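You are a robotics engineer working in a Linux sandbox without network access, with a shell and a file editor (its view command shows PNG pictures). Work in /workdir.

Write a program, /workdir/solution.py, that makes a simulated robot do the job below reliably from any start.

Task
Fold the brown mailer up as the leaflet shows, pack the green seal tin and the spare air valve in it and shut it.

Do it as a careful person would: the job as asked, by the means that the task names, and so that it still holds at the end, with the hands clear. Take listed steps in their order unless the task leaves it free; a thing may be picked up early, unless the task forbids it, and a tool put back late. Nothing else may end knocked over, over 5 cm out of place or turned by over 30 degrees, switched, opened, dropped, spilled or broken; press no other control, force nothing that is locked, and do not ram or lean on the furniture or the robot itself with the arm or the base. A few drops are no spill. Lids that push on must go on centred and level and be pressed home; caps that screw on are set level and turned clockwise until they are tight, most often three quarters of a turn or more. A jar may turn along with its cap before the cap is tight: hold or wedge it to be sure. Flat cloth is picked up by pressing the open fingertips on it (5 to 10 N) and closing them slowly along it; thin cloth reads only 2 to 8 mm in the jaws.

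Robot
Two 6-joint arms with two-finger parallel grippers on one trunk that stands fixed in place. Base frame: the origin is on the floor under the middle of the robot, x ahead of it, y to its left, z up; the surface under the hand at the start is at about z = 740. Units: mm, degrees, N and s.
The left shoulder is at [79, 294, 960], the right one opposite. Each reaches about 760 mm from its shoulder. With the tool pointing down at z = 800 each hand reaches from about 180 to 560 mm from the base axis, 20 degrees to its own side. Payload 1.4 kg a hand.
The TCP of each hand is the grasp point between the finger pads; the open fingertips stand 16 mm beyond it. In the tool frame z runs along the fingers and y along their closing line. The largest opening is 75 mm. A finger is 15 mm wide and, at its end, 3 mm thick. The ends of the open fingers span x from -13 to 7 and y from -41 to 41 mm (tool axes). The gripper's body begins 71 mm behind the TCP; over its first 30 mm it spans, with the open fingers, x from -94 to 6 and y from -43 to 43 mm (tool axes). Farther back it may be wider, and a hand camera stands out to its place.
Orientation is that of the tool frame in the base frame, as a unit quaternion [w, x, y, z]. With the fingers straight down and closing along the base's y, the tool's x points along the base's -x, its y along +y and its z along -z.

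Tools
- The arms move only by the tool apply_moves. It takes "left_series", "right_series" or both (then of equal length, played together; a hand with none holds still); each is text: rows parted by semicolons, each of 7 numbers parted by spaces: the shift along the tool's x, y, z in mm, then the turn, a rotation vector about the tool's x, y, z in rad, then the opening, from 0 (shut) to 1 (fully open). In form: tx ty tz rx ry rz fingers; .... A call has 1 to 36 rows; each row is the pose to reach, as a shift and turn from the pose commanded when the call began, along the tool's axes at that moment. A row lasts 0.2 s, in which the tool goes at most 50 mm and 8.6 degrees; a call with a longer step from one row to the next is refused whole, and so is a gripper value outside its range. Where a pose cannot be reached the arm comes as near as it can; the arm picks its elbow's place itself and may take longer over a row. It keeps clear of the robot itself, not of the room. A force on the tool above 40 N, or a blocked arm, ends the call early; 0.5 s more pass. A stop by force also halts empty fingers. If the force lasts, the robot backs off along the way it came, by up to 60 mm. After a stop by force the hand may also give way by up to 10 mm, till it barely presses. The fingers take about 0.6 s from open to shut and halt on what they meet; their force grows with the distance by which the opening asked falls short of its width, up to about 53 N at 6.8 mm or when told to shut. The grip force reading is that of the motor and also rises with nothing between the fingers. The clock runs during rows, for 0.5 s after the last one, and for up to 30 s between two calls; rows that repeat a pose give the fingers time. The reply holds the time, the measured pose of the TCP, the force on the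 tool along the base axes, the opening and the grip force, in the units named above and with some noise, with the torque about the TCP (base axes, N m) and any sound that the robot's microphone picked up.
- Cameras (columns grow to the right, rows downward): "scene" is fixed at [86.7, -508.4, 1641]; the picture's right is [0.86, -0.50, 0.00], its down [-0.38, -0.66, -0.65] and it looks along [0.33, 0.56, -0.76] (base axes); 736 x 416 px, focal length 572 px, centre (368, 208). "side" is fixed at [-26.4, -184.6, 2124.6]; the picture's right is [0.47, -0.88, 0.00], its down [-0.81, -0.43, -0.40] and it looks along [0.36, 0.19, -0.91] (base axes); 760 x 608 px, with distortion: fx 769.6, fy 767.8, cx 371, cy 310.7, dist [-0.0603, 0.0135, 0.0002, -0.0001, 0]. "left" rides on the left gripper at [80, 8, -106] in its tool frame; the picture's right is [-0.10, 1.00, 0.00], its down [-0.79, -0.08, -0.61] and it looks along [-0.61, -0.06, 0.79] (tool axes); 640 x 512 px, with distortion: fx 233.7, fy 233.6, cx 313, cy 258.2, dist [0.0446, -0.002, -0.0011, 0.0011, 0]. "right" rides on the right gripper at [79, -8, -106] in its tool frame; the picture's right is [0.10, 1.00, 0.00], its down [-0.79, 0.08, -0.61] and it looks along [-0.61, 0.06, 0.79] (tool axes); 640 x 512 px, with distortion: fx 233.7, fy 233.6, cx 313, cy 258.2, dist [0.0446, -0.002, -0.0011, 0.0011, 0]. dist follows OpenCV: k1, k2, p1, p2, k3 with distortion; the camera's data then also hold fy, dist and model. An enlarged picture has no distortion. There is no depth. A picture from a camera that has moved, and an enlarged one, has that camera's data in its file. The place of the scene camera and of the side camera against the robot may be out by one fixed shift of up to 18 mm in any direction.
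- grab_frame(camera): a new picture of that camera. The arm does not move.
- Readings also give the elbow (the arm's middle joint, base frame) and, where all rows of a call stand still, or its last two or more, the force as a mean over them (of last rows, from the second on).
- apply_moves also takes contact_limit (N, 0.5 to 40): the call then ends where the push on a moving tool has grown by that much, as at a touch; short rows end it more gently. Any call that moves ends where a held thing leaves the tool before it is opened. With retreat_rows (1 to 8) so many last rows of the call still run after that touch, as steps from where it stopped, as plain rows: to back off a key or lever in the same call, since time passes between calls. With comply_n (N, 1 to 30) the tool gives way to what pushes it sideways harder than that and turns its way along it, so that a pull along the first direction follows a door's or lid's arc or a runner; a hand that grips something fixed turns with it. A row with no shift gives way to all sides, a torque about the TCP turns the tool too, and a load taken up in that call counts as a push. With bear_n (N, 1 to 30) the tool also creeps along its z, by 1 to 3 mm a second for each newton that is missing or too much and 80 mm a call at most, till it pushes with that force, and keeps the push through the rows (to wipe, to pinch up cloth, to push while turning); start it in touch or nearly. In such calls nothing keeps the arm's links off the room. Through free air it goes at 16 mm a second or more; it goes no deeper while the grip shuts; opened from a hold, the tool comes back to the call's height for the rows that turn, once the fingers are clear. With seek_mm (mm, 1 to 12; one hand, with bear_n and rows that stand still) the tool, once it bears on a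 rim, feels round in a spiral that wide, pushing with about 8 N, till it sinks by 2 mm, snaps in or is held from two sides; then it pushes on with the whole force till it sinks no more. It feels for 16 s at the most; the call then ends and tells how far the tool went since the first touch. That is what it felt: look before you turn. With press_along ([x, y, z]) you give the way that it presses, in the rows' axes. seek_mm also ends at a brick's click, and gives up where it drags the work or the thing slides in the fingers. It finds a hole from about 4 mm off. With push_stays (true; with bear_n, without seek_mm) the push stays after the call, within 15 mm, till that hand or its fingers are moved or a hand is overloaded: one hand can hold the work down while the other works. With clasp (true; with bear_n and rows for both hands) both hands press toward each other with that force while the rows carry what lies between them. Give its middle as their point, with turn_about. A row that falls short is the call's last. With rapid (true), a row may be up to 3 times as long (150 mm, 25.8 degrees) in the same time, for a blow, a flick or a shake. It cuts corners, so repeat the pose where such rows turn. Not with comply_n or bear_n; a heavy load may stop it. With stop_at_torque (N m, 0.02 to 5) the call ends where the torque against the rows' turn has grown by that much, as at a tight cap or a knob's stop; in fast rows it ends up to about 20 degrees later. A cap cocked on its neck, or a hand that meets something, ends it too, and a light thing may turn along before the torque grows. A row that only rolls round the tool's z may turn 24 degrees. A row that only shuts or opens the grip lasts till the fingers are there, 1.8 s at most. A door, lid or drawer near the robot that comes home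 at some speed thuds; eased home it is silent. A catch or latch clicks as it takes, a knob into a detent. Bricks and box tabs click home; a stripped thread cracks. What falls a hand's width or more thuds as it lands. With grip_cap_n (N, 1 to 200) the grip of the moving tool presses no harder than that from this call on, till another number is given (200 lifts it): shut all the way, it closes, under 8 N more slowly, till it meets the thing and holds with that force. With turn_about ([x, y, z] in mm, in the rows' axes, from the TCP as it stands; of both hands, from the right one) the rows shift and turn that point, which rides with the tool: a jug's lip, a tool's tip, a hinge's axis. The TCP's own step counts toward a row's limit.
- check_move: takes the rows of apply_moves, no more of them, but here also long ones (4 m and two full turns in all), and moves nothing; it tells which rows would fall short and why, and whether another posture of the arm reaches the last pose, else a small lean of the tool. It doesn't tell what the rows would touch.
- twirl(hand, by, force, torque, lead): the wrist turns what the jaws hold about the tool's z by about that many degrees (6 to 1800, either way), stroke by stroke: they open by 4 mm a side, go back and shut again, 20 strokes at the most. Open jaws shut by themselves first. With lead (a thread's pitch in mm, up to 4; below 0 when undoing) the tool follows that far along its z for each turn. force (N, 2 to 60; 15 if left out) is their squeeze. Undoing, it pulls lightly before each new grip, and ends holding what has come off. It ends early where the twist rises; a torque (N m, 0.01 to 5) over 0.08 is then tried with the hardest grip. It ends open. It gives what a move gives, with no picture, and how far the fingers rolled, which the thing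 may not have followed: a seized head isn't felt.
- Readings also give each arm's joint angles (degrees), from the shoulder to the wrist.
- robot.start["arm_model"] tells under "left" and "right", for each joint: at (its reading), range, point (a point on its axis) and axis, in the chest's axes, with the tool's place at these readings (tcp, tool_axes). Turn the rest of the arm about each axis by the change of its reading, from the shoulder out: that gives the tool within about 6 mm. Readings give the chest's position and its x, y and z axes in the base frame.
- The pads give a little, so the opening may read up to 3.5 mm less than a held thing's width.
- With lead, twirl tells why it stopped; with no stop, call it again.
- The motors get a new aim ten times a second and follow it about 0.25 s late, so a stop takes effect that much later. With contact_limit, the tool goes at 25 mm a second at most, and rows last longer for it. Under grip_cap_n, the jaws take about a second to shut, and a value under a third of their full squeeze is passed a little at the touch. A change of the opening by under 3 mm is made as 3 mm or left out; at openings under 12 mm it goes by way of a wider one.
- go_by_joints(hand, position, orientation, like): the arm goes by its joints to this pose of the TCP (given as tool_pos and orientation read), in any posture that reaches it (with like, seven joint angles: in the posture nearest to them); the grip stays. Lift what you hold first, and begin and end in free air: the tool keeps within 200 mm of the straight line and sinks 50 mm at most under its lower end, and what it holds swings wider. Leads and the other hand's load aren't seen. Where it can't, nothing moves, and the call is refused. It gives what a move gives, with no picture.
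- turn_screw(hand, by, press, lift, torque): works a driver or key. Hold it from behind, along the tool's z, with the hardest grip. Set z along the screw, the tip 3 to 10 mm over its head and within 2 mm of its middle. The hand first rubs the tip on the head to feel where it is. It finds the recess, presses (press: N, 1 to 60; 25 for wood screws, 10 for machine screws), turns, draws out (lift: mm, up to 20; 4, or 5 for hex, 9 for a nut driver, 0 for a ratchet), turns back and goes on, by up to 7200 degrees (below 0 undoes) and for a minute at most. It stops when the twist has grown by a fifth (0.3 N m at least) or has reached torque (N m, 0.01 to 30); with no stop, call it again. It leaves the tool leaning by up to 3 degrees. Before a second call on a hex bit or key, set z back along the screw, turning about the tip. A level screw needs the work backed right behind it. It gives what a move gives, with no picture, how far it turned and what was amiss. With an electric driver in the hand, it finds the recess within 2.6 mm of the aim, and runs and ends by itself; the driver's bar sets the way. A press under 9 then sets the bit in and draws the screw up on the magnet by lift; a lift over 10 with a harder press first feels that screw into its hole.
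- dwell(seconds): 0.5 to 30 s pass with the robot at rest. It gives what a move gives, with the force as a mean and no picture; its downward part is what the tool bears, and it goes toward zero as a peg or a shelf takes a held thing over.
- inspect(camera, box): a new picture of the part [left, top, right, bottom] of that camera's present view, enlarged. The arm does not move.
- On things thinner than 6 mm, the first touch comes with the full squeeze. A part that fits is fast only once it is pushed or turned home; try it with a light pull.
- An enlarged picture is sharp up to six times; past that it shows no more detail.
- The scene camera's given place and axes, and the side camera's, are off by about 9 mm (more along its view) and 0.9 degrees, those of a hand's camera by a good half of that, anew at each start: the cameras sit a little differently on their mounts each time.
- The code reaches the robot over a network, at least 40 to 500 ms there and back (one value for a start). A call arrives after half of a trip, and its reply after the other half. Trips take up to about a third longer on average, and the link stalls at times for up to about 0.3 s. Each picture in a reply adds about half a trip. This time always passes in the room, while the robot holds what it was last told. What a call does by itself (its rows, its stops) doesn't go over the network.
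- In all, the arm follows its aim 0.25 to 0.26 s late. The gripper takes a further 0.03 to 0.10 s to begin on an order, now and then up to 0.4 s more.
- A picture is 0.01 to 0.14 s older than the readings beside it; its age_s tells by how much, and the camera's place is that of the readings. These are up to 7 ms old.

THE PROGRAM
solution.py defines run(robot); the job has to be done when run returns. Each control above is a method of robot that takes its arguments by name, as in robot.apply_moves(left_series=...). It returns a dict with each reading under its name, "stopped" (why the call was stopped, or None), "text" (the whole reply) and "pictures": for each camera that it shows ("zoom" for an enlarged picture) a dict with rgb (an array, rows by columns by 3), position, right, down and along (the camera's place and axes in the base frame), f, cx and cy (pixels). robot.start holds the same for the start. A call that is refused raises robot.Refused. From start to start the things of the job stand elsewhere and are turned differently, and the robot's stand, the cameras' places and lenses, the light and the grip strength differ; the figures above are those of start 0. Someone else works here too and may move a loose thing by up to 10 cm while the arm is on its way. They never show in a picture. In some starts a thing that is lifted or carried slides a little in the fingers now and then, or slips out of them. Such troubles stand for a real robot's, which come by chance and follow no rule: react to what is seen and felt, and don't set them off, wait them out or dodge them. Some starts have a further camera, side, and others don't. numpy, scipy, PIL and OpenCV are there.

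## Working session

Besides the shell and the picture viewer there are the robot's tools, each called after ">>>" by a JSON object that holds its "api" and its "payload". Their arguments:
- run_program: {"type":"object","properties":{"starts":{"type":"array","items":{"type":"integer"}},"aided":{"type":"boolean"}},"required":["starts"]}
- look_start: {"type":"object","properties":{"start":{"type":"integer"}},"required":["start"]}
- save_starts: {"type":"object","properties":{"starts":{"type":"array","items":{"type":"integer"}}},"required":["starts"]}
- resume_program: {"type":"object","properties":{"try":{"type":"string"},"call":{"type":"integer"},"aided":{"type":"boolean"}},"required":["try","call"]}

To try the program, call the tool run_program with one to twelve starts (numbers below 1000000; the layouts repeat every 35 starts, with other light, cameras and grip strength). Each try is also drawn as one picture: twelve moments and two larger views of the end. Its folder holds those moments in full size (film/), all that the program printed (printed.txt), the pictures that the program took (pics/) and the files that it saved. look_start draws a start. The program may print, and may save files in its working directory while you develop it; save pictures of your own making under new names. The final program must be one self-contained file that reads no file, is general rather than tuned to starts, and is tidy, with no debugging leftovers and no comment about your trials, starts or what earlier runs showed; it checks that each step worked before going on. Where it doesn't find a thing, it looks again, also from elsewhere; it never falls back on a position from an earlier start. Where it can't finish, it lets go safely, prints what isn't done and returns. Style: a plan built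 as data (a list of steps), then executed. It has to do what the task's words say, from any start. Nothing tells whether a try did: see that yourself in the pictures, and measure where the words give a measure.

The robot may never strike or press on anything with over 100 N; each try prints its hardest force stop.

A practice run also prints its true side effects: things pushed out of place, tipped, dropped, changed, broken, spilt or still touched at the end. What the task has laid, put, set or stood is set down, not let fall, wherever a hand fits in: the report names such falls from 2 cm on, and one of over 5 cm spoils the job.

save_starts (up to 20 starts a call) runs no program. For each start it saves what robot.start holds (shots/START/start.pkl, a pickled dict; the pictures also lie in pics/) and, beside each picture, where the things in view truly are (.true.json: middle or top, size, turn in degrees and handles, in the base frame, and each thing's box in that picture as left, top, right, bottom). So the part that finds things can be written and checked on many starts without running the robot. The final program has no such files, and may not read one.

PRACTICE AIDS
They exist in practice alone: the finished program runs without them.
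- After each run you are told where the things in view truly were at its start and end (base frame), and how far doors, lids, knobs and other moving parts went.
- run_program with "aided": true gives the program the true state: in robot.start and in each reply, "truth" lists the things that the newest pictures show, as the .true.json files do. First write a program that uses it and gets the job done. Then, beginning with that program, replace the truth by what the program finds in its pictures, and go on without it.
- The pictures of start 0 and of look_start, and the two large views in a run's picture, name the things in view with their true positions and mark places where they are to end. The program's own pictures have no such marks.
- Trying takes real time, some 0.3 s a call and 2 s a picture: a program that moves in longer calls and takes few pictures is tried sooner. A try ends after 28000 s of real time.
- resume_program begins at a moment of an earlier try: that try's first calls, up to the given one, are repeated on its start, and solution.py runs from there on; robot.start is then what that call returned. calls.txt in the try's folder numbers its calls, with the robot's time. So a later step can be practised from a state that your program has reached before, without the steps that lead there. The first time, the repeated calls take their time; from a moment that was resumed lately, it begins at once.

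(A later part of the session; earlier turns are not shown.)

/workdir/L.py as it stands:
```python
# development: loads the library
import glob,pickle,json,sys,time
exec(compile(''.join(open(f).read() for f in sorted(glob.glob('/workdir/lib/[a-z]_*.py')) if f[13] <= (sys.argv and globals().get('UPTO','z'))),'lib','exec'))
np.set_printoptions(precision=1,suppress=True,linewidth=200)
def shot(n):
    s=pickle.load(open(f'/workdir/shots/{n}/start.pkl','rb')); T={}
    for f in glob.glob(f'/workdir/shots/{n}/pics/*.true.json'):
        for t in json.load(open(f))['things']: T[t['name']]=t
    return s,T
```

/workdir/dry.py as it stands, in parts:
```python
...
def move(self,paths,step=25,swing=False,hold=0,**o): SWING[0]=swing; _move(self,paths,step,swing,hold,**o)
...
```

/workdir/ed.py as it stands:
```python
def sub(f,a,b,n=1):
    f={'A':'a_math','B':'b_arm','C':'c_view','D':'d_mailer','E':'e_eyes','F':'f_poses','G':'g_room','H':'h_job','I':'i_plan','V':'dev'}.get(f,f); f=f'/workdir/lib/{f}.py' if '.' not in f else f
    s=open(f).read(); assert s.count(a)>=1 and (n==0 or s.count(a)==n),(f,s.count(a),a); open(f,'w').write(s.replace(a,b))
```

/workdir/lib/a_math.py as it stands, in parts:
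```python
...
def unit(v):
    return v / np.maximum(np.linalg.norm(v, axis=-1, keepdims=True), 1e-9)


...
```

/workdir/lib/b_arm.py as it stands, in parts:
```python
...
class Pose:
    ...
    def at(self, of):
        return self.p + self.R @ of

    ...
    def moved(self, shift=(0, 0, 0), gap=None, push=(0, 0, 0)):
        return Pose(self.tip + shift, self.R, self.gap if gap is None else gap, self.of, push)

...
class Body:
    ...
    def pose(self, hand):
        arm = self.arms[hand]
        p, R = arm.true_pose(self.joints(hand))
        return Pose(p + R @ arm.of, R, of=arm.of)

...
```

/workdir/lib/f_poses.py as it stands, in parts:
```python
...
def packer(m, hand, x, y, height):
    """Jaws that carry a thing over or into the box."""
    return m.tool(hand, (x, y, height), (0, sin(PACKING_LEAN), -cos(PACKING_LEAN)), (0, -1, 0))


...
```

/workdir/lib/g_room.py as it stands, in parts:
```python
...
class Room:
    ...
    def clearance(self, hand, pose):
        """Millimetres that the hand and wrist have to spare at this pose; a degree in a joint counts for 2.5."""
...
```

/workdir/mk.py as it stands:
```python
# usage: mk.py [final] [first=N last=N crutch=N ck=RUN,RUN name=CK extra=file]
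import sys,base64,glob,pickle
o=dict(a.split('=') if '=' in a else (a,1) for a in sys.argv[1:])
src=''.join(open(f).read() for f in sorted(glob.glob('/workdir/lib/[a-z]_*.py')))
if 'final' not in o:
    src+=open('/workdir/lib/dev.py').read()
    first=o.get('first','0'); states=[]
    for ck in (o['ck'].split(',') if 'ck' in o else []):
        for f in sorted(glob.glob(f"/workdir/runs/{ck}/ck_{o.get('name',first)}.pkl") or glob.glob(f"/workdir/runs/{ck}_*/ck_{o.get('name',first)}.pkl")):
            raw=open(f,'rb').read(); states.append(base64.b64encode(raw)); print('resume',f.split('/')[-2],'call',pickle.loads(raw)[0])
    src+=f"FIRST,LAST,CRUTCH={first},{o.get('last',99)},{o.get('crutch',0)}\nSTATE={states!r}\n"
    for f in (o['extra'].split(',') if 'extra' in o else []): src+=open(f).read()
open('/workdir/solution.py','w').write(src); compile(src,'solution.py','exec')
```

```bash
cd /workdir && cat lib/c_view.py lib/d_mailer.py lib/e_eyes.py
```

```text
# ---------------------------------------------------------------- pictures

CELL = 3.0
MAP_X, MAP_Y = np.arange(0, 950, CELL), np.arange(-800, 800, CELL)
LEAFLET_WIDTH, LEAFLET_HEIGHT, LEAFLET_LEAN = 420, 297, 27
MOUNT_SPREAD = vec(5, 5, 5, 0.5, 0.5, 0.5)
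FINGER_DEPTH = vec(1.7, 0, -2.9, 0, 0, 0)
FINGER_SLANT = vec((-10.8, 10.9), (-14.6, 6.9), (-20.1, -0.1), (-25.8, -9.1), (-32.3, -19.1), (-38.2, -28.1), (-43.1, -35.1))
FINGER_BACK = vec((2.4, 11.9), (3.6, 4.9), (5.0, -3.1), (6.4, -11.1), (9.5, -19.1), (13.7, -29.1), (17.8, -39.1), (21.5, -48.1))


class View:
    """A picture with its camera's lens and place, and which of its pixels show card, table or the green tin."""

    def __init__(self, picture):
        self.focal = vec(picture["f"], picture.get("fy", picture["f"]))
        self.centre = vec(picture["cx"], picture["cy"])
        self.dist = vec(*picture.get("dist", (0, 0, 0, 0, 0)))
        u, _, v = np.linalg.svd(np.c_[picture["right"], picture["down"], picture["along"]])
        self.place, self.doubt = (vec(*picture["position"]), u @ v), 1.0
        red, green, blue = cv2.split(cv2.GaussianBlur(np.asarray(picture["rgb"], np.float32), (0, 0), 0.6))
        tint = (red - blue) / (red + blue + 20)
        self.tint = tint - np.median(tint[abs(tint - 0.02) < 0.1])
        self.warmth = self.tint * (red + blue + 20)
        self.light = np.maximum(np.maximum(red, green), blue)
        self.green = (2 * green - red - blue) / (2 * green + red + blue + 40) > 0.08
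        self.card = (self.tint > 0.09) & ~self.green
        self.table = (self.tint < -0.08) & (self.tint > -0.36) & ~self.green
        self.evidence = np.select([self.card, self.table], [1.0, -1.0], -0.1).astype(np.float32)

    def project(self, points, place=None):
        p, R = place or self.place
        local = (points - p) @ R
        depth = np.maximum(local[..., 2], 1e-3)
        x, y = np.clip(local[..., 0] / depth, -2.5, 2.5), np.clip(local[..., 1] / depth, -2.5, 2.5)
        k1, k2, p1, p2, k3 = self.dist
        r2 = x * x + y * y
        k = 1 + r2 * (k1 + r2 * (k2 + r2 * k3))
        bent = x * k + 2 * p1 * x * y + p2 * (r2 + 2 * x * x), y * k + p1 * (r2 + 2 * y * y) + 2 * p2 * x * y
        return np.stack(bent, -1) * self.focal + self.centre

    def normals(self, points, tangents, place=None):
        uv = self.project(points, place)
        along = unit(self.project(points + tangents, place) - uv)
        return uv, np.c_[-along[:, 1], along[:, 0]]

    def from_above(self, height, *images):
        """The images as maps of the plane at this height over the table (rows along y, columns along x)."""
        uv = self.project(np.stack(np.broadcast_arrays(MAP_X, MAP_Y[:, None], TABLE + height), -1))
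        return [np.nan_to_num(sample(image, uv)) for image in images]


def sample(image, uv):
    return map_coordinates(np.asarray(image, np.float32), [uv[..., 1], uv[..., 0]], order=1, cval=np.nan)


def peaks(scores, offsets, least):
    """For each row, the offset of its best score to a part of a step, and whether it counts."""
    scores = np.nan_to_num(scores)
    best = scores.argmax(1)
    at, rows = np.clip(best, 1, scores.shape[1] - 2), np.arange(len(best))
    a, b, c = scores[rows, at - 1], scores[rows, at], scores[rows, at + 1]
    part = np.clip(0.5 * (a - c) / np.minimum(a - 2 * b + c, -1e-6), -0.5, 0.5)
    return offsets[at] + part * (offsets[1] - offsets[0]), (b > least) & (at == best)


def displaced(place, change):
    p, R = place
    return p + change[:3], turn(np.radians(change[3:6])) @ R


def finger_outline(gap):
    points, tangents = [], []
    for side in (-1, 1):
        slant = np.c_[FINGER_SLANT[:, 0], np.full(len(FINGER_SLANT), side * gap / 2), FINGER_SLANT[:, 1]]
        back = np.c_[np.full(len(FINGER_BACK), 7.0), side * (gap / 2 + FINGER_BACK[:, 0]), FINGER_BACK[:, 1]]
        for line, sense in ((slant, side), (back, -side)):
            for a, b in zip(line, line[1:]):
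                points += [a + f * (b - a) for f in (0.125, 0.375, 0.625, 0.875)]
                tangents += [sense * unit(b - a)] * 4
        points += [vec(7, side * (gap / 2 + y), 14.7) for y in (1.2, 1.4, 1.6, 1.8)]
        tangents += [vec(0, -1, 0)] * 4
    return np.array(points), np.array(tangents)


def fit_mount(view, nominal, gap):
    """How the hand camera really sits, from the outline of the open fingers; None if they aren't clear."""
    points, tangents = finger_outline(gap)
    mount = np.zeros(6)
    for reach in (22, 12, 6, 3, 2):
        uv, normals = view.normals(points, tangents, displaced(nominal, mount))
        offsets = np.arange(-reach - 3, reach + 3.1, 0.5)
        line = sample(view.light, uv[:, None] + normals[:, None] * offsets[:, None])
        dark_inside = line[:, 2:-10] < np.minimum(100, 0.7 * line[:, 10:-2])
        shift, found = peaks((line[:, 7:-5] - line[:, 5:-7]) * dark_inside, offsets[6:-6], 12)
        seen = uv + normals * shift[:, None]

        def residuals(x):
            return ((view.project(points, displaced(nominal, x)) - seen) * normals).sum(1)[found]

        mount, _ = refine(residuals, mount, 0, MOUNT_SPREAD, reach / 5)
    return mount + FINGER_DEPTH if found.sum() > 85 and np.median(abs(residuals(mount))) < 0.35 else None


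def blobs(mask):
    """The connected parts of a map as arrays of their cells' places, largest first."""
    count, labels, stats, _ = cv2.connectedComponentsWithStats(mask.astype(np.uint8), connectivity=4)
    for label in sorted(range(1, count), key=lambda i: -stats[i, cv2.CC_STAT_AREA]):
        if stats[label, cv2.CC_STAT_AREA] >= 50:
            rows, columns = np.nonzero(labels == label)
            yield np.c_[MAP_X[columns], MAP_Y[rows]], labels == label


def find_table(views):
    """How far ahead the near edge of the table lies."""
    votes = sum(view.from_above(0, view.table)[0] for view in views)
    cells, _ = next(blobs(cv2.morphologyEx(np.uint8(votes > 0.5), cv2.MORPH_OPEN, np.ones((5, 5)))), ((), None))
    require(len(cells) > 10000, "the table is not in view")
    return np.percentile([cells[cells[:, 1] == y, 0].min() for y in np.unique(cells[:, 1])[::5]], 30)


def find_leaflet(view, edge):
    """The right end of the white leaflet's lower edge and the way it leans; None if it isn't in view."""
    white = ~view.table & (view.tint < 0.1) & (view.light > np.median(view.light[view.table]))
    table, white = view.from_above(0, view.table, white)
    allowed = (abs(MAP_X - edge - 320) < 160) & (abs(MAP_Y[:, None] - 200) < 250)
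    cells, found = np.stack(np.meshgrid(*[np.arange(-150, 151) * CELL] * 2), -1), []
    for facing in range(-24, 25, 3):
        depth, along = cells @ level(facing)[:2], cells @ level(facing + 90)[:2]
        near, within = ((depth > -rim) & (depth < 60) & (along > -rim) & (along < LEAFLET_WIDTH) for rim in (30, 0))
        scores = (cv2.filter2D(white - table, -1, np.float32(within)) + cv2.filter2D(table - white, -1, np.float32(near & ~within)))
        _, score, _, (column, row) = cv2.minMaxLoc(scores * allowed / near.sum())
        found.append((score, MAP_X[column], MAP_Y[row], facing))
    score, x, y, facing = max(found)
    return (vec(x, y, TABLE), facing) if score > 0.3 else None


@dataclass
class Sighting:
    """A thing in a picture, whole or cut off by its rim. The smear is how far its height shifts its outline."""
    centre: np.ndarray
    yaw: float
    whole: bool
    smear: float
    outline: np.ndarray

    @staticmethod
    def best(sightings):
        return min(filter(None, sightings), key=lambda each: (not each.whole, each.smear), default=None)


def find_thing(view, name):
    """The best sighting of the tin or the valve in this picture; None if there is none."""
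    ground = view.table | view.card
    thing, ground, shown = view.from_above(10, view.green if name == TIN else ~ground & ~view.green, ground, view.light >= 0)
    thing = cv2.morphologyEx(np.uint8(thing > 0.5), cv2.MORPH_CLOSE, np.ones((3, 3)))
    thing = cv2.morphologyEx(thing, cv2.MORPH_OPEN, np.ones((3, 3)))
    found = []
    for cells, mask in blobs(thing):
        if len(cells) < 700:
            rim = (cv2.dilate(np.uint8(mask), np.ones((7, 7))) - cv2.dilate(np.uint8(mask), np.ones((3, 3)))) > 0
            (_, _), sides, _ = cv2.minAreaRect(np.float32(cells))
            moments = cv2.moments(cv2.convexHull(np.float32(cells)))
            centre = vec(moments["m10"], moments["m01"]) / max(moments["m00"], 1)
            camera = view.place[0]
            smear = 19 * np.linalg.norm(centre - camera[:2]) / (camera[2] - TABLE)
            excess, whole = np.sort(sides) + CELL - SIZE[name], shown[rim].mean() > 0.9
            if ground[rim].sum() > 0.85 * shown[rim].sum() and (excess.min() > -9 or not whole) and excess.max() < 9 + smear < 44:
                yaw = heading((moments["mu20"] - moments["mu02"], 2 * moments["mu11"])) / 2
                found.append(Sighting(centre, yaw, whole, smear, cells))
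    return Sighting.best(found)


# ---------------------------------------------------------------- the mailer
# Its frame: origin on the table under the middle of the base, x to its right, y toward the lid.

BOARD, LID_SHUT = 3.0, 86
BACK_CREASE, FRONT_CREASE, LID_CREASE = vec(0, 51.5, 1.5), vec(0, -51.5, 1.5), vec(0, 51.5, 62.5)
BLANK_MIDDLE, BLANK_RADIUS = vec(0, 35, 0), 240.0
CAMERA_SPREAD = vec(0.8, 0.8, 0.8, 0.25, 0.25, 0.25)


def blank_panels():
    """Name -> (parent, point on the crease, axis of folding up, outline in the flat blank)."""
    def both(half):
        return half + [(-x, y) for x, y in half[::-1]]

    panels = {
        "base": (None, (0, 51.5), (-1, 0), both([(93.3, -51.5), (93.3, 51.5)])),
        "front": ("base", (0, -51.5), (-1, 0), both([(4, -103), (9, -107), (10.7, -112.8), (91, -112.8), (91, -51.5)])),
        "back": ("base", (0, 51.5), (1, 0), both([(91, 51.5), (91, 113.4)])),
        "lid": ("back", (0, 112.5), (1, 0), both([(83, 112.5), (83, 213.6)])),
        "flap": ("lid", (0, 212), (1, 0), both([(77.8, 212), (77.8, 249), (75.3, 258.6), (67.8, 265.8), (58, 268.4)])),
    }
    ear = [(90, 55.2), (134.5, 55.2), (138, 58.7), (138, 95.2), (113.6, 109.3), (90, 110.8)]
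    wing = [(82, 116.5), (91.5, 117.6), (101, 120.7), (110, 127.4), (121, 139.3), (134.6, 158.8), (134.6, 188.5), (82, 207.3)]
    for hand, s in SIDE.items():
        for name, parent, hinge, outline in (
                ("front ear", "front", 90, [(x, -y) for x, y in ear]),
                ("back ear", "back", 90, ear),
                ("wing", "lid", 82, wing),
                ("outer", "base", 93.3, [(93.3, -53.2), (155, -53.2), (155, 53.2), (93.3, 53.2)]),
                ("top", hand + " outer", 154.4, [(154.4, -48.8), (161.1, -48.8), (161.1, 48.8), (154.4, 48.8)]),
                ("inner", hand + " top", 161.1, [(161.1, -48.6), (221, -46.1), (221, 46.1), (161.1, 48.6)])):
            panels[f"{hand} {name}"] = parent, (s * hinge, 0), (0, -s), [(s * x, y) for x, y in outline]
    return panels


def panel_rim(outline, step=5.0):
    """Rows of point and tangent round both faces of a panel."""
    corners = np.c_[vec(*outline), np.zeros(len(outline))]
    rows = [np.r_[a + f * (b - a), unit(b - a)] for a, b in zip(corners, np.roll(corners, -1, 0))
            for f in np.linspace(0, 1, max(1, int(np.linalg.norm(b - a) / step)), endpoint=False)]
    return np.array([rows + vec(0, 0, z, 0, 0, 0) for z in (-BOARD / 2, BOARD / 2)])


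PANELS = blank_panels()
RIMS = {name: panel_rim(panel[3]) for name, panel in PANELS.items()}


class Mailer:
    """Where the mailer lies and how far each crease is folded. While tipped, it lies on its back wall."""

    def __init__(self, place, angles=None, tipped=False):
        self.place, self.tipped = vec(*place), tipped
        self.angles = {**dict.fromkeys(PANELS, 0.0), **(angles or {})}

    def changed(self, values, names=()):
        return Mailer(values[:3], {**self.angles, **dict(zip(names, values[3:]))}, self.tipped)

    @property
    def axes(self):
        return about(UP, self.place[2])

    def point(self, local):
        return vec(*self.place[:2], TABLE) + self.axes @ local

    def local(self, point):
        return (point - self.point((0, 0, 0))) @ self.axes

    def tool(self, hand, point, along, camera, gap=None, push=(0, 0, 0), of=TIP):
        """A tool pose from the fingertip's place, the fingers' direction and the camera's side; mirrored for the left."""
        mirror = vec(SIDE[hand], 1, 1)
        axes = self.axes @ frame(mirror * along, mirror * camera)
        return Pose(self.point(mirror * point), axes, gap, of, self.axes @ (mirror * push))

    def rims(self):
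        """For each panel, the points and tangents round its faces in the base frame."""
        frames, rims = {None: (self.axes, self.point((0, 0, BOARD / 2)))}, []
        angles = {**self.angles, "base": self.angles["back"] * self.tipped}
        for name, (parent, hinge, axis, _) in PANELS.items():
            (R, p), hinge, fold = frames[parent], vec(*hinge, 0), about((*axis, 0), angles[name])
            R, p = frames[name] = R @ fold, p + R @ (hinge - fold @ hinge)
            rims.append(np.concatenate([p + RIMS[name][..., :3] @ R.T, RIMS[name][..., 3:] @ R.T], -1))
        return rims

    def outline(self):
        rows = np.concatenate([rim.reshape(-1, 6) for rim in self.rims()])
        return rows[:, :3], rows[:, 3:]

    def silhouette(self, shape, project):
        mask, rims = np.zeros(shape, np.uint8), self.rims()
        pixels = np.int32(np.round(8 * project(np.concatenate([rim.reshape(-1, 6)[:, :3] for rim in rims]))))
        for faces in np.split(pixels, np.cumsum([2 * rim.shape[1] for rim in rims])[:-1]):
            cv2.fillConvexPoly(mask, cv2.convexHull(faces), 1, shift=3)
        return mask

    def agreement(self, views):
        return sum(float((view.evidence * self.silhouette(view.card.shape, view.project)).sum()) for view in views)


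def match_blank(evidence, yaws):
    """The flat blank that best explains a map of the table, and which share of it is seen."""
    half, best = int((BLANK_RADIUS + 90) / CELL), (-np.inf, None)
    padded = np.pad(np.float32(evidence), half)
    for yaw in yaws:
        inside = Mailer((0, 0, yaw)).silhouette((2 * half + 1,) * 2, lambda points: points[:, :2] / CELL + half)
        template = np.float32(2.0 * inside - cv2.dilate(inside, np.ones((21, 21))))
        _, score, _, (column, row) = cv2.minMaxLoc(cv2.matchTemplate(padded, template, cv2.TM_CCORR))
        if score / inside.sum() > best[0]:
            best = score / inside.sum(), Mailer((MAP_X[column], MAP_Y[row], wrap(yaw)))
    return best[1], best[0]


def find_edges(view, mailer, place, reach):
    """Which outline points lie on the silhouette, with their outward normals and where the picture has them."""
    uv, normals = view.normals(*mailer.outline(), place)
    mask = mailer.silhouette(view.card.shape, lambda points: view.project(points, place))
    index, uv, normals = np.tile(np.arange(len(uv)), 2), np.r_[uv, uv], np.r_[normals, -normals]
    free = (sample(mask, uv + 1.8 * normals) < 0.1) & (sample(mask, uv + 5 * normals) < 0.1)
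    index, uv, normals = index[free], uv[free], normals[free]
    offsets = np.arange(-reach - 3, reach + 3.1, 0.5)
    spots = uv[:, None] + normals[:, None] * offsets[:, None]
    warmth, tint, light = (sample(image, spots) for image in (view.warmth, view.tint, view.light))
    background = (tint[:, 12:] < -0.06) | ((tint[:, 12:] < 0.05) & (light[:, 12:] > 110))
    contrast = (warmth[:, 5:-7] - warmth[:, 7:-5]) * (tint[:, 2:-10] > 0.07) * background
    shift, found = peaks(contrast * np.exp(-(offsets[6:-6] / reach) ** 2 / 2), offsets[6:-6], 4)
    return index[found], normals[found], (uv + normals * shift[:, None])[found]


def fit_camera(view, mailer):
    """The camera's true place against the mailer, with its information; None where the edges don't fit."""
    change, points = np.zeros(6), mailer.outline()[0]
    for reach in (22, 13, 7, 4, 3):
        index, normals, seen = find_edges(view, mailer, displaced(view.place, change), reach)
        if len(index) < 60:
            return None

        def residuals(x):
            return ((view.project(points[index], displaced(view.place, x)) - seen) * normals).sum(1)

        change, information = refine(residuals, change, 0, vec(30, 30, 30, 10, 10, 10), reach / 6)
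    return (displaced(view.place, change), information) if np.median(abs(residuals(change))) < 0.5 else None


def search_mailer(views, guess, loose):
    """A rough fit of a mailer that may lie far from the guess."""
    random, spread = np.random.default_rng(0), np.r_[60, 60, 20, np.full(len(loose), 30)]
    best = [np.r_[guess.place, [guess.angles[name] for name in loose]]]
    for scale in (1, 0.6, 0.35, 0.2):
        trials = [x + scale * spread * random.normal(size=len(x)) for x in best for _ in range(300 // len(best))]
        best = sorted(best + trials, key=lambda x: -guess.changed(x, loose).agreement(views))[:6]
    return guess.changed(best[0], loose)


def fit_mailer(views, guess, loose, doubt):
    """The mailer as the pictures show it, and its misfit. The loose creases may be far from the guess, the others a little."""
    names = [*loose, *(name for name, angle in guess.angles.items() if angle and name not in loose)]
    x = np.r_[guess.place, [guess.angles[name] for name in names]]
    spread = np.r_[doubt, doubt, doubt / 2, np.full(len(loose), 30), np.full(len(names) - len(loose), 4)]
    start, most = x.copy(), [LID_SHUT if name == "lid" else np.inf for name in ("x", "y", "yaw", *names)]
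    for scale in (0.5, 0.25, 0.1):
        for i in range(3 + len(loose)):
            trials = [np.minimum(x + step * scale * spread[i] * np.eye(len(x))[i], most) for step in (0, -1, 1, -2, 2, -3, 3, -4, 4)]
            x = max(trials, key=lambda y: guess.changed(y, names).agreement(views) - 15 * np.sum(((y - start) / spread) ** 2))
    count = len(x)
    start, x = (np.r_[y, np.zeros(6 * len(views))] for y in (start, x))
    spread = np.concatenate([spread] + [view.doubt * CAMERA_SPREAD for view in views])
    for reach in (10, 6, 4, 3):
        def places(y):
            return [displaced(view.place, change) for view, change in zip(views, y[count:].reshape(-1, 6))]

        edges = [find_edges(view, guess.changed(x, names), place, reach) for view, place in zip(views, places(x))]

        def residuals(y):
            points = guess.changed(y, names).outline()[0]
            return np.concatenate([((view.project(points[index], place) - seen) * normals).sum(1) / 3
                                   for view, place, (index, normals, seen) in zip(views, places(y), edges)])

        if sum(len(index) for index, _, _ in edges) < 50:
            break
        x, _ = refine(residuals, x, start, spread, reach / 6, 2)
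    fitted = guess.changed(x, names)
    misfit = outline_misfit(views, places(x), fitted)
    fitted.angles = {name: (fitted if name in (*loose, "back") else guess).angles[name] for name in PANELS}
    return fitted, misfit


def outline_misfit(views, places, mailer):
    """Along the mailer's outline, the share of spots with table just inside it or card just outside."""
    wrong, right = 5, 0
    for view, place in zip(views, places):
        mask = mailer.silhouette(view.card.shape, lambda points: view.project(points, place))
        inside, outside = (cv2.distanceTransform(each, cv2.DIST_L2, 3) for each in (mask, 1 - mask))
        inside, outside = (inside > 3) & (inside < 8), (outside > 2) & (outside < 7)
        wrong += view.table[inside].sum() + view.card[outside].sum()
        right += view.card[inside].sum() + view.table[outside].sum()
    return wrong / (right + wrong)


# ---------------------------------------------------------------- the hands' cameras

class Eyes:
    """Takes pictures with the hands' cameras and calibrates the arms on the flat blank."""

    def __init__(self, body):
        self.body = body
        self.nominal = {}
        self.sightings = []

    def grab(self, camera):
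        return View(self.body.robot.grab_frame(camera=camera)["pictures"][camera])

    def look(self, hand):
        """A picture whose camera stands where the calibration puts it, with the motor angles."""
        view, arm = self.grab(hand), self.body.arms[hand]
        place, axes = view.place
        if hand not in self.nominal:
            p, R = self.body.reading(hand)
            self.nominal[hand] = R.T @ (place - p), R.T @ axes
        R = axes @ self.nominal[hand][1].T
        view.q = arm.solve(place - R @ self.nominal[hand][0], R)
        view.place, view.doubt = self.camera(hand, view.q), 1 + np.linalg.norm(arm.push) / 15
        return view

    def camera(self, hand, q, calibration=None):
        arm = self.body.arms[hand]
        p, R = arm.true_pose(q, calibration)
        offset, axes = displaced(self.nominal[hand], arm.mount)
        return p + R @ offset, R @ axes

    def find_mount(self, hand, view):
        mount = fit_mount(view, self.nominal[hand], self.body.gap(hand))
        if mount is not None:
            self.body.arms[hand].mount = mount
            view.place = self.camera(hand, view.q)
        return mount is not None

    def sight_blank(self, hand, view, blank):
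        """Adds one picture of the flat blank to the calibration, and corrects the blank's place."""
        evidence, = view.from_above(BOARD, 1.0 * view.card - view.table)
        apparent, share = match_blank(evidence, blank.place[2] + np.arange(-14, 15, 2))
        fit = fit_camera(view, apparent) if share > 0.2 else None
        if fit is not None:
            (p, R), information = fit
            spread = np.linalg.inv(information) + np.diag(vec(0.5, 0.5, 0.5, 0.15, 0.15, 0.15) ** 2)
            weight = np.linalg.cholesky(np.linalg.inv(spread)).T
            self.sightings.append((hand, view.q, apparent.local(p), apparent.axes.T @ R, weight))
            self.calibrate(blank)

    def misses(self, x):
        """For each sighting, how far these calibrations and this place of the blank miss it, in its own spreads."""
        count, rows = len(CALIBRATION_SPREAD), []
        blank = Mailer(x[2 * count:])
        for hand, q, place, axes, weight in self.sightings:
            p, R = self.camera(hand, q, x[count * HANDS.index(hand):][:count])
            rows.append(weight @ np.r_[p - blank.point(place), np.degrees(rotvec(R @ (blank.axes @ axes).T))])
        return np.array(rows)

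    def calibrate(self, blank):
        left, right = (self.body.arms[hand] for hand in HANDS)
        x = np.r_[left.calibration, right.calibration, blank.place]
        spread = 3 * np.r_[CALIBRATION_SPREAD, CALIBRATION_SPREAD, 50, 50, 20]
        x, _ = refine(lambda y: self.misses(y).ravel() / 3, x, np.r_[0 * x[:-3], blank.place], spread, 1.0)
        left.calibration, right.calibration, blank.place = np.split(x, [len(CALIBRATION_SPREAD), len(x) - 3])
        self.miss = np.sqrt((self.misses(x) ** 2).mean(1))
```

```bash
cd /workdir && sed -n 312,352p lib/h_job.py; cat dry.py; cat sm.py lg.sh
```

```text
                max(y[RIGHT] + 270, y[LEFT] + 370))

    def in_the_way(self, place):
        """Whether the mailer would meet a thing here while it is slid, turned and folded."""
        m, (right, left) = self.mailer, self.lane()
        rim, way = m.outline()[0][:, :2], (self.pivot() - m.point(BLANK_MIDDLE))[:2]
        return right < place[1] < left or min(np.linalg.norm(rim + part * way - place, axis=1).min() for part in np.linspace(0, 1, 8)) < 50

    def parking(self, name, lean=PACKING_LEAN):
        """A free place beside the lane from which the thing can be packed."""
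        hand = CARRIER[name]
        spots = [vec(max(self.room.edge + 70, x), self.lane()[hand == LEFT] - SIDE[hand] * y) for y in range(25, 200, 25) for x in (390, 355, 320)]

        def merit(spot):
            spare = min(self.room.clearance(hand, pointing(vec(*spot, TABLE + height), 180, each))
                        for height in (8, 60) for each in (lean, PACKING_LEAN))
            return min(spare, 35) - 100 * self.in_the_way(spot + (0, 15 * SIDE[hand]))

        return max(spots, key=merit)

    def clear(self, name):
        """Puts a thing aside, unless it lies out of the way and within reach."""
        hand = CARRIER[name]
        centre, yaw = self.find(name)
        if self.in_the_way(centre) or self.best_grasp(name, centre, yaw, [PACKING_LEAN]) is None:
            lean = self.pick(name, range(-14, 50, 10))
            spot = self.parking(name, lean)
            pose = pointing(vec(*spot, TABLE + 8) + GRIP_OFFSET[name] * level(180), 180, lean)
            self.move({hand: pose.moved(32 * UP)}, step=20)
            self.set_down(name, pose)
            self.move({hand: pose.moved(70 * UP)}, step=20)
            self.seen[name] = [spot]
            require(not self.in_the_way(self.find(name)[0]), f"the {name} is still in the way")
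        self.watch(hand)

    def look_into_box(self, name):
        """The outline of a thing that lies in the box, in the mailer's frame; None if it isn't there."""
        hand, m = CARRIER[name], self.mailer
        self.move({hand: [over_box(m, hand, 60, -60, 135, 0), over_box(m, hand, -20, -18, 125, 0)]}, step=30, swing=True)
        found = find_thing(self.eyes.look(hand), name)
        self.move({hand: over_box(m, hand, 40, -50, 135, 0)}, step=30)
# development: plays the plan kinematically and reports tight clearances.  usage: dry.py first last layouts...
exec(open('/workdir/L.py').read())
import inspect
from clear import cloud, cKDTree
import os; ONLY=os.environ.get('ONLY','').split()
first,last=int(sys.argv[1]),int(sys.argv[2])
SRC=''.join(open(f).read() for f in sorted(glob.glob('/workdir/lib/[a-z]_*.py'))).split('\n')
def require(c,t): pass
def panel_cloud(name):
    o=np.array(PANELS[name][3],np.float32); g=np.stack(np.meshgrid(np.arange(o[:,0].min(),o[:,0].max()+.1,3),np.arange(o[:,1].min(),o[:,1].max()+.1,3)),-1).reshape(-1,2)
    g=g[[cv2.pointPolygonTest(o,(float(a),float(b)),False)>=0 for a,b in g]]; g=np.r_[g,o,RIMS[name][0,:,:2]]
    return np.c_[g,np.zeros(len(g))]
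TREE={n:cKDTree(panel_cloud(n)) for n in PANELS}
def frames(m):
    F={None:(m.axes,m.point((0,0,1.5)))}; angles={**m.angles,'base':m.angles['back']*m.tipped}
    for name,(parent,hinge,axis,_) in PANELS.items():
        (R,p),hinge,fold=F[parent],vec(*hinge,0),about((*axis,0),angles[name]); F[name]=R@fold,p+R@(hinge-fold@hinge)
    return F
def panel_gap(P,only=None):
    best=(1e9,None,0)
    for name,(R,p) in frames(J.mailer).items():
        if name is None or (only and name not in only): continue
        d=TREE[name].query((P-p)@R,distance_upper_bound=30)[0]-1.5; i=d.argmin()
        if d[i]<best[0]: best=(d[i],name,i)
    return best
def leaf_gap(P): return Room(None,0,*ROOMS[n][1:]).leaflet_gap(P).min()
def setreply(b,h):
    arm=b.arms[h]; p,R=arm.forward(arm.aim); x,y,z,w=Rotation.from_matrix(R).as_quat()
    b.reply[h+'_tool_pos']=p; b.reply[h+'_orientation']=[w,x,y,z]; b.reply[h+'_finger_gap']=max(8,75*arm.opening); b.reply['stopped']=None
def flatcloud(arm,q,opening):
    c=cloud(arm,*arm.true_pose(q),5*round(15*opening)); return np.concatenate(list(c.values())),np.concatenate([[k]*len(v) for k,v in c.items()])
def where():
    return [f for f in inspect.stack() if isinstance(f.frame.f_locals.get('self'),Job) and f.filename=='lib']
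def play(self,sent,options):
    n=len(next(iter(sent.values()))); worst={}; M=J.mailer; fr=where(); fn=fr[0].function
    def note(k,v,lim,txt):
        if v<lim and v<worst.get(k,(1e9,))[0]: worst[k]=(v,txt)
    still={h:flatcloud(a,a.aim,a.opening) for h,a in self.arms.items() if h not in sent}
    for i in sorted(set(range(n-1,-1,-2))):
        C=dict(still)
        for h,row in sent.items():
            _,op,q,lead,push=row[i]; C[h]=P,K=flatcloud(self.arms[h],q,op)
            sl=np.minimum(q-JOINT_LOW,JOINT_HIGH-q); note(h[0]+'J',sl.min(),3,f'J{sl.argmin()+1} row {i}/{n}')
            m=K!='finger'; j=P[m,2].argmin(); note(h[0]+'table',P[m,2][j]-TABLE,12,K[m][j]); note(h[0]+'tipz',P[~m,2].min()-TABLE,-3,'')
            low=(P[:,2]<930)&(K!='fore')
            if low.any(): note(h[0]+'trunk',P[low,0].min()-150,15,'')
            note(h[0]+'leaf',leaf_gap(P),25,'')
            if M is not None and J.holder and J.holder[0]==h and not J.locked and i==n-1 and fn not in ("carry","crease_side"):
                d,name,j=panel_gap(P,(h+" outer",h+" inner")); note(h[0]+"flap",d,10,f"{K[j]}-{name}")
            if M is None or (J.holder and J.holder[0]==h) or fn in ('carry',): continue
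            if SWING[0]:
                d,name,j=panel_gap(P); note(h[0]+'swing',d,12,f'{K[j]}-{name} row {i}/{n}')
            elif i==n-1:
                d,name,j=panel_gap(P[m]); note(h[0]+'panel',d,6,f'{K[m][j]}-{name}')
            if M.angles['back']>45 and M.angles['lid']<10 and not M.tipped and fn not in ('hold_lid','fold_wing','fold_flap','tuck_flap'):
                d,name,j=panel_gap(P,('lid','flap','left wing','right wing')); note(h[0]+'lid',d,8,f'{K[j]}-{name} row {i}/{n}')
        d,j=cKDTree(C['left'][0]).query(C['right'][0],distance_upper_bound=60); k=d.argmin()
        if d[k]<60: note('hands',d[k],25,f"{C['left'][1][j[k]]}-{C['right'][1][k]} row {i}/{n}")
    for h,row in sent.items():
        arm=self.arms[h]; arm.command,arm.opening,arm.aim,arm.lead,arm.push=row[-1]; setreply(self,h)
    ROWS[0]+=n+3; L=fr[0].frame.f_locals
    if fn=='stroke_blank' and '35) for' in SRC[fr[0].lineno-1] and not SWING[0]:
        mid=L['middle']+.9*L['shift']; M.place[2]=wrap(M.place[2]+.85*L['angle']*(len(sent)==2)); M.place[:2]=(mid-M.axes@BLANK_MIDDLE)[:2]
    if fn=='pry_front_edge': M.angles['back']=5
    if fn=='click_side' and 'squeeze' in L: self.clicks+=1
    if ONLY: worst={k:v for k,v in worst.items() if any(o in k for o in ONLY)}
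    if worst: print('  ',STEP[0],'<'.join(f'{f.function}:{f.lineno}' for f in fr[:2]),'; '.join(f'{k} {v:.0f} {t}' for k,(v,t) in worst.items()))
Body.play=play; _move=Body.move; SWING=[0]; STEP=[0]
def move(self,paths,step=25,swing=False,hold=0,**o): SWING[0]=swing; _move(self,paths,step,swing,hold,**o)
Body.move=move
def jump(self,h,pose):
    arm=self.arms[h]; arm.aim=arm.motors(pose.p,pose.R); setreply(self,h); self.resync(h)
Body.jump=jump; Body.wait=lambda s,t: ROWS.__setitem__(0,ROWS[0]+5*t)
class V:
    card=table=0
    def from_above(s,*a): return [0]
Eyes.look=Eyes.grab=lambda s,h:V(); Eyes.find_mount=Eyes.sight_blank=lambda *a:True; Eyes.miss=[]
def locate(self,*loose,**k):
    self.follow()
    if self.holder: self.attach(self.holder[0])
Job.locate=locate
def match_blank(e,y): return (J.mailer or Mailer([*T['brown mailer']['centre'][:2],T['brown mailer']['yaw']])),1
real_table=find_table
def find_table(v): return EDGE
ROOMS=pickle.load(open('/workdir/rooms.pkl','rb'))
for n,v in {2:(500,126,5),8:(435,130,-9),11:(489,229,15),18:(538,102,-1),12:(557,233,3),20:(473,226,9),21:(552,233,6),34:(491,192,0),0:(602,177,14),22:(660,330,0),23:(504,220,-6),29:(620,130,0),32:(680,240,0),25:(660,268,-3),26:(620,130,15),4:(480,230,0)}.items(): ROOMS[n]=(0,vec(*v[:2],TABLE),v[2])
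def find_leaflet(v,e): return ROOMS[n][1:]
ITEM={}
PACKED=set()
def find_thing(v,name):
    fr=where()[0]
    if fr.function=='look_into_box':
        if (n,name) not in PACKED: PACKED.add((n,name)); return None
        c=J.mailer.point(vec(SIDE[CARRIER[name]]*30,-20 if (n,name,2) not in PACKED else 0,0))[:2]; PACKED.add((n,name,2))
        return Sighting(c,0,True,0,c+26*vec((1,0),(-1,0),(0,1),(0,-1)))
    if fr.function=='find' and J.seen.get(name): ITEM[name]=J.seen[name][0],(ITEM[name][1] if np.linalg.norm(J.seen[name][0]-ITEM[name][0])<1 else 0)
    return Sighting(*ITEM[name],True,0,None)
Body.force=lambda s,h: vec(0,0,15)
class Fake: Refused=Failed
_np_sort=np.sort
for n in map(int,sys.argv[3:]):
    s,T=shot(n); Fake.start=s; ROWS=[0]; LEAF=T.get('leaflet'); EDGE=_edge=None
    EDGE=real_table([View(s['pictures'][c]) for c in ('scene','left','right')])
    for name,k in ((TIN,'green seal tin'),(VALVE,'spare air valve')): ITEM[name]=(vec(*T[k]['centre'][:2]),T[k]['yaw']) if k in T else (vec(400,-450),0)
    print('layout',n,'edge',EDGE,ITEM,ROOMS[n][1:])
    J=Job(Fake); J.body.reply=dict(s); J.eyes.sightings=[]
    for i,st in enumerate(PLAN[:last]):
        STEP[0]=i
        if i<first: 
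            import io,contextlib
            with contextlib.redirect_stdout(io.StringIO()): st.action(J,*st.arguments)
        else: st.action(J,*st.arguments)
    print('   time',round(ROWS[0]*0.2))
# usage: sm.py RUN : the troubles of each try
import sys,glob,re
for d in sorted(glob.glob(f'runs/{sys.argv[1]}*')):
    L=open(d+'/log.txt').read().split('\n'); out=[]; step=''
    for l in L:
        l=re.sub(r' +',' ',l).replace('[ ','[').strip()
        if ' == ' in l: step=l.split(' == ')[1].split()[0]+'@'+l.split()[0]; continue
        if any(k in l for k in ('STOP','PRINT','SHORT','LIMIT','FITFAIL','thud','crack')) or ('BAD' in l and len(sys.argv)>2):
            l=re.sub(r' [LR][FB]E=(89|9[012])| [LR]O=90| [LR]T=8\d(\(.\d+\))?| [LR]I=(9\d|10\d)| \(the readings.*| [0-9.]+s','',l)
            out.append(f'  [{step}] {l[:170]}')
    print(d.split('/')[1],f"bad {sum('BAD' in l for l in L)}"); print('\n'.join(out[:int(sys.argv[2]) if len(sys.argv)>2 else 8]))
#!/bin/bash
# usage: lg.sh [n-last-runs] : compact logs
for d in $(ls -d runs/* | tail -${1:-1}); do echo "## $d"; cut -c1-230 $d/log.txt | sed -E 's/ [LR][FB]E=(89|9[012])//g; s/  +/ /g; s/\[ /[/g; s/ [0-9.]+s *$//'; done
```

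```bash
cd /workdir && cat > /tmp/e.py <<'EOF'
from ed import sub
sub('H', """        def at(y, height):
            return packer(m, hand, x, y, height)

        aside = 140 * unit((self.body.pose(hand).tip - at(-30, 0).tip) * (1, 1, 0))
        self.move({hand: at(-30, 40).moved(1.15 * aside)}, step=20)
""", """        def at(y, height, aside=0):
            return packer(m, hand, x + aside, y, height)

        self.move({hand: at(-30, 40, 160)}, step=20)
""")
sub('H', "[at(-30, 90).moved(aside), at(-25, 90)", "[at(-30, 90, 140), at(-25, 90)")
EOF
PYTHONPATH=. python3 /tmp/e.py; ONLY="leaf J trunk" python3 dry.py 13 15 2 8 20 27 18 34 21 2>&1 | cut -c1-200 | sort | uniq | head -40; python3 mk.py
```

```text
   14 pick:1283<put_in:1359 ltrunk 13 
   14 pick:1288<put_in:1359 ltrunk 13 
   14 pick:1290<put_in:1359 ltrunk 13 
   14 pick:1291<put_in:1359 ltrunk 13 
   14 pick:1293<put_in:1359 ltrunk 13 
   14 put_in:1364<pack:1378 ltrunk -0 
   14 put_in:1364<pack:1378 ltrunk -16 
   14 put_in:1364<pack:1378 ltrunk -9 
   14 put_in:1364<pack:1378 ltrunk 10 
   14 put_in:1364<pack:1378 ltrunk 4 
   14 put_in:1368<pack:1378 ltrunk -14 
   14 put_in:1368<pack:1378 ltrunk -8 
   14 put_in:1368<pack:1378 ltrunk 11 
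   14 put_in:1368<pack:1378 ltrunk 4 
   14 put_in:1368<pack:1378 ltrunk 5 
   time 487
   time 494
   time 501
   time 510
   time 511
   time 517
   time 523
layout 18 edge 192.0 {'tin': (array([311., 140.]), -163.0), 'valve': (array([ 452., -477.]), -10.0)} (array([538., 102., 740.]), -1)
layout 2 edge 156.0 {'tin': (array([331., 299.]), -179.0), 'valve': (array([ 314., -303.]), 92.0)} (array([500., 126., 740.]), 5)
layout 20 edge 181.2 {'tin': (array([316., 313.]), -160.0), 'valve': (array([ 352., -162.]), 10.0)} (array([473., 226., 740.]), 9)
layout 21 edge 189.0 {'tin': (array([417., 387.]), -47.0), 'valve': (array([ 565., -144.]), 9.0)} (array([552., 233., 740.]), 6)
layout 27 edge 189.0 {'tin': (array([302., 305.]), 34.0), 'valve': (array([ 460., -228.]), 169.0)} (array([474., 172., 740.]), -3)
layout 34 edge 153.0 {'tin': (array([394., 297.]), 74.0), 'valve': (array([ 466., -250.]), 15.0)} (array([491., 192., 740.]), 0)
layout 8 edge 150.0 {'tin': (array([231., 227.]), -59.0), 'valve': (array([ 278., -334.]), -161.0)} (array([435., 130., 740.]), -9)
```

```bash
cd /workdir && cat > /tmp/e.py <<'EOF'
from ed import sub
sub('H', """        self.move({hand: at(-30, 40, 160)}, step=20)
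""", """        beside = max((-30, -15, 0, 15, 30), key=lambda y: min(self.room.clearance(hand, at(y, 40, 160)), 30))
        self.move({hand: at(beside, 40, 160)}, step=20)
""")
sub('H', "[at(-30, 90, 140), at(-25, 90)", "[at(beside, 90, 140), at(-25, 90)")
EOF
PYTHONPATH=. python3 /tmp/e.py; ONLY="leaf J trunk lid panel" python3 dry.py 13 15 2 8 20 27 18 34 21 2>&1 | cut -c1-100 | grep -v time | head -40; python3 mk.py
```

```text
layout 2 edge 156.0 {'tin': (array([331., 299.]), -179.0), 'valve': (array([ 314., -303.]), 92.0)} (
   13 put_in:1369<pack:1379 rlid 3 finger-lid row 14/15; rpanel 3 carriage-lid
   13 set_down:1305<put_in:1371 rlid 3 finger-lid row 1/4; rpanel 3 carriage-lid
   13 set_down:1306<put_in:1371 rlid 3 finger-lid row 0/3; rpanel 3 carriage-lid
   13 put_in:1372<pack:1379 rlid 4 finger-lid row 0/9
   14 pick:1283<put_in:1359 ltrunk 13 
   14 pick:1288<put_in:1359 ltrunk 13 
   14 pick:1290<put_in:1359 ltrunk 13 
   14 pick:1291<put_in:1359 ltrunk 13 
   14 pick:1293<put_in:1359 ltrunk 13 
   14 put_in:1365<pack:1379 ltrunk 14 
   14 put_in:1369<pack:1379 llid 3 finger-lid row 14/15; lpanel 3 carriage-lid
   14 set_down:1305<put_in:1371 llid 3 finger-lid row 3/4; lpanel 3 carriage-lid
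   14 set_down:1306<put_in:1371 llid 3 finger-lid row 0/3; lpanel 3 carriage-lid
   14 put_in:1372<pack:1379 llid 4 finger-lid row 0/9
layout 8 edge 150.0 {'tin': (array([231., 227.]), -59.0), 'valve': (array([ 278., -334.]), -161.0)} 
   13 put_in:1369<pack:1379 rlid 3 finger-lid row 14/15; rpanel 3 carriage-lid
   13 set_down:1305<put_in:1371 rlid 3 finger-lid row 3/4; rpanel 3 carriage-lid
   13 set_down:1306<put_in:1371 rlid 3 finger-lid row 0/3; rpanel 3 carriage-lid
   13 put_in:1372<pack:1379 rlid 4 finger-lid row 0/9
   14 put_in:1369<pack:1379 llid 3 finger-lid row 14/15; lpanel 3 carriage-lid
   14 set_down:1305<put_in:1371 llid 3 finger-lid row 3/4; lpanel 3 carriage-lid
   14 set_down:1306<put_in:1371 llid 3 finger-lid row 0/3; lpanel 3 carriage-lid
   14 put_in:1372<pack:1379 llid 4 finger-lid row 0/9
layout 20 edge 181.2 {'tin': (array([316., 313.]), -160.0), 'valve': (array([ 352., -162.]), 10.0)} 
   13 put_in:1369<pack:1379 rlid 3 finger-lid row 14/15; rpanel 3 carriage-lid
   13 set_down:1305<put_in:1371 rlid 3 finger-lid row 3/4; rpanel 3 carriage-lid
   13 set_down:1306<put_in:1371 rlid 3 finger-lid row 0/3; rpanel 3 carriage-lid
   13 put_in:1372<pack:1379 rlid 4 finger-lid row 0/9
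   14 put_in:1365<pack:1379 ltrunk 8 
   14 put_in:1369<pack:1379 ltrunk 15 ; llid 3 finger-lid row 14/15; lpanel 3 carriage-lid
   14 set_down:1305<put_in:1371 llid 3 finger-lid row 3/4; lpanel 3 carriage-lid
   14 set_down:1306<put_in:1371 llid 3 finger-lid row 0/3; lpanel 3 carriage-lid
   14 put_in:1372<pack:1379 llid 4 finger-lid row 0/9
layout 27 edge 189.0 {'tin': (array([302., 305.]), 34.0), 'valve': (array([ 460., -228.]), 169.0)} (
   13 put_in:1369<pack:1379 rlid 3 finger-lid row 14/15; rpanel 3 carriage-lid
   13 set_down:1305<put_in:1371 rlid 3 finger-lid row 0/5; rpanel 3 carriage-lid
   13 set_down:1306<put_in:1371 rlid 3 finger-lid row 0/3; rpanel 3 carriage-lid
   13 put_in:1372<pack:1379 rlid 4 finger-lid row 0/9
   14 put_in:1365<pack:1379 ltrunk 8 
```

```bash
cd /workdir && grep -n "beside" lib/h_job.py && python3 mk.py && tail -3 solution.py | cut -c1-200 && ls runs | tail -3
```

```text
321:        """A free place beside the lane from which the thing can be packed."""
364:        beside = max((-30, -15, 0, 15, 30), key=lambda y: min(self.room.clearance(hand, at(y, 40, 160)), 30))
365:        self.move({hand: at(beside, 40, 160)}, step=20)
369:        self.move({hand: [at(beside, 90, 140), at(-25, 90), at(-10, 84), at(-7, 30)]}, step=20)
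SIDEN = lambda h: (h + ' outer', h + ' top', h + ' inner', h + ' front ear', h + ' back ear', 'front', 'back')
FIRST,LAST,CRUTCH=0,99,0
STATE=[]
117_start12
118_start11
119_start13
```

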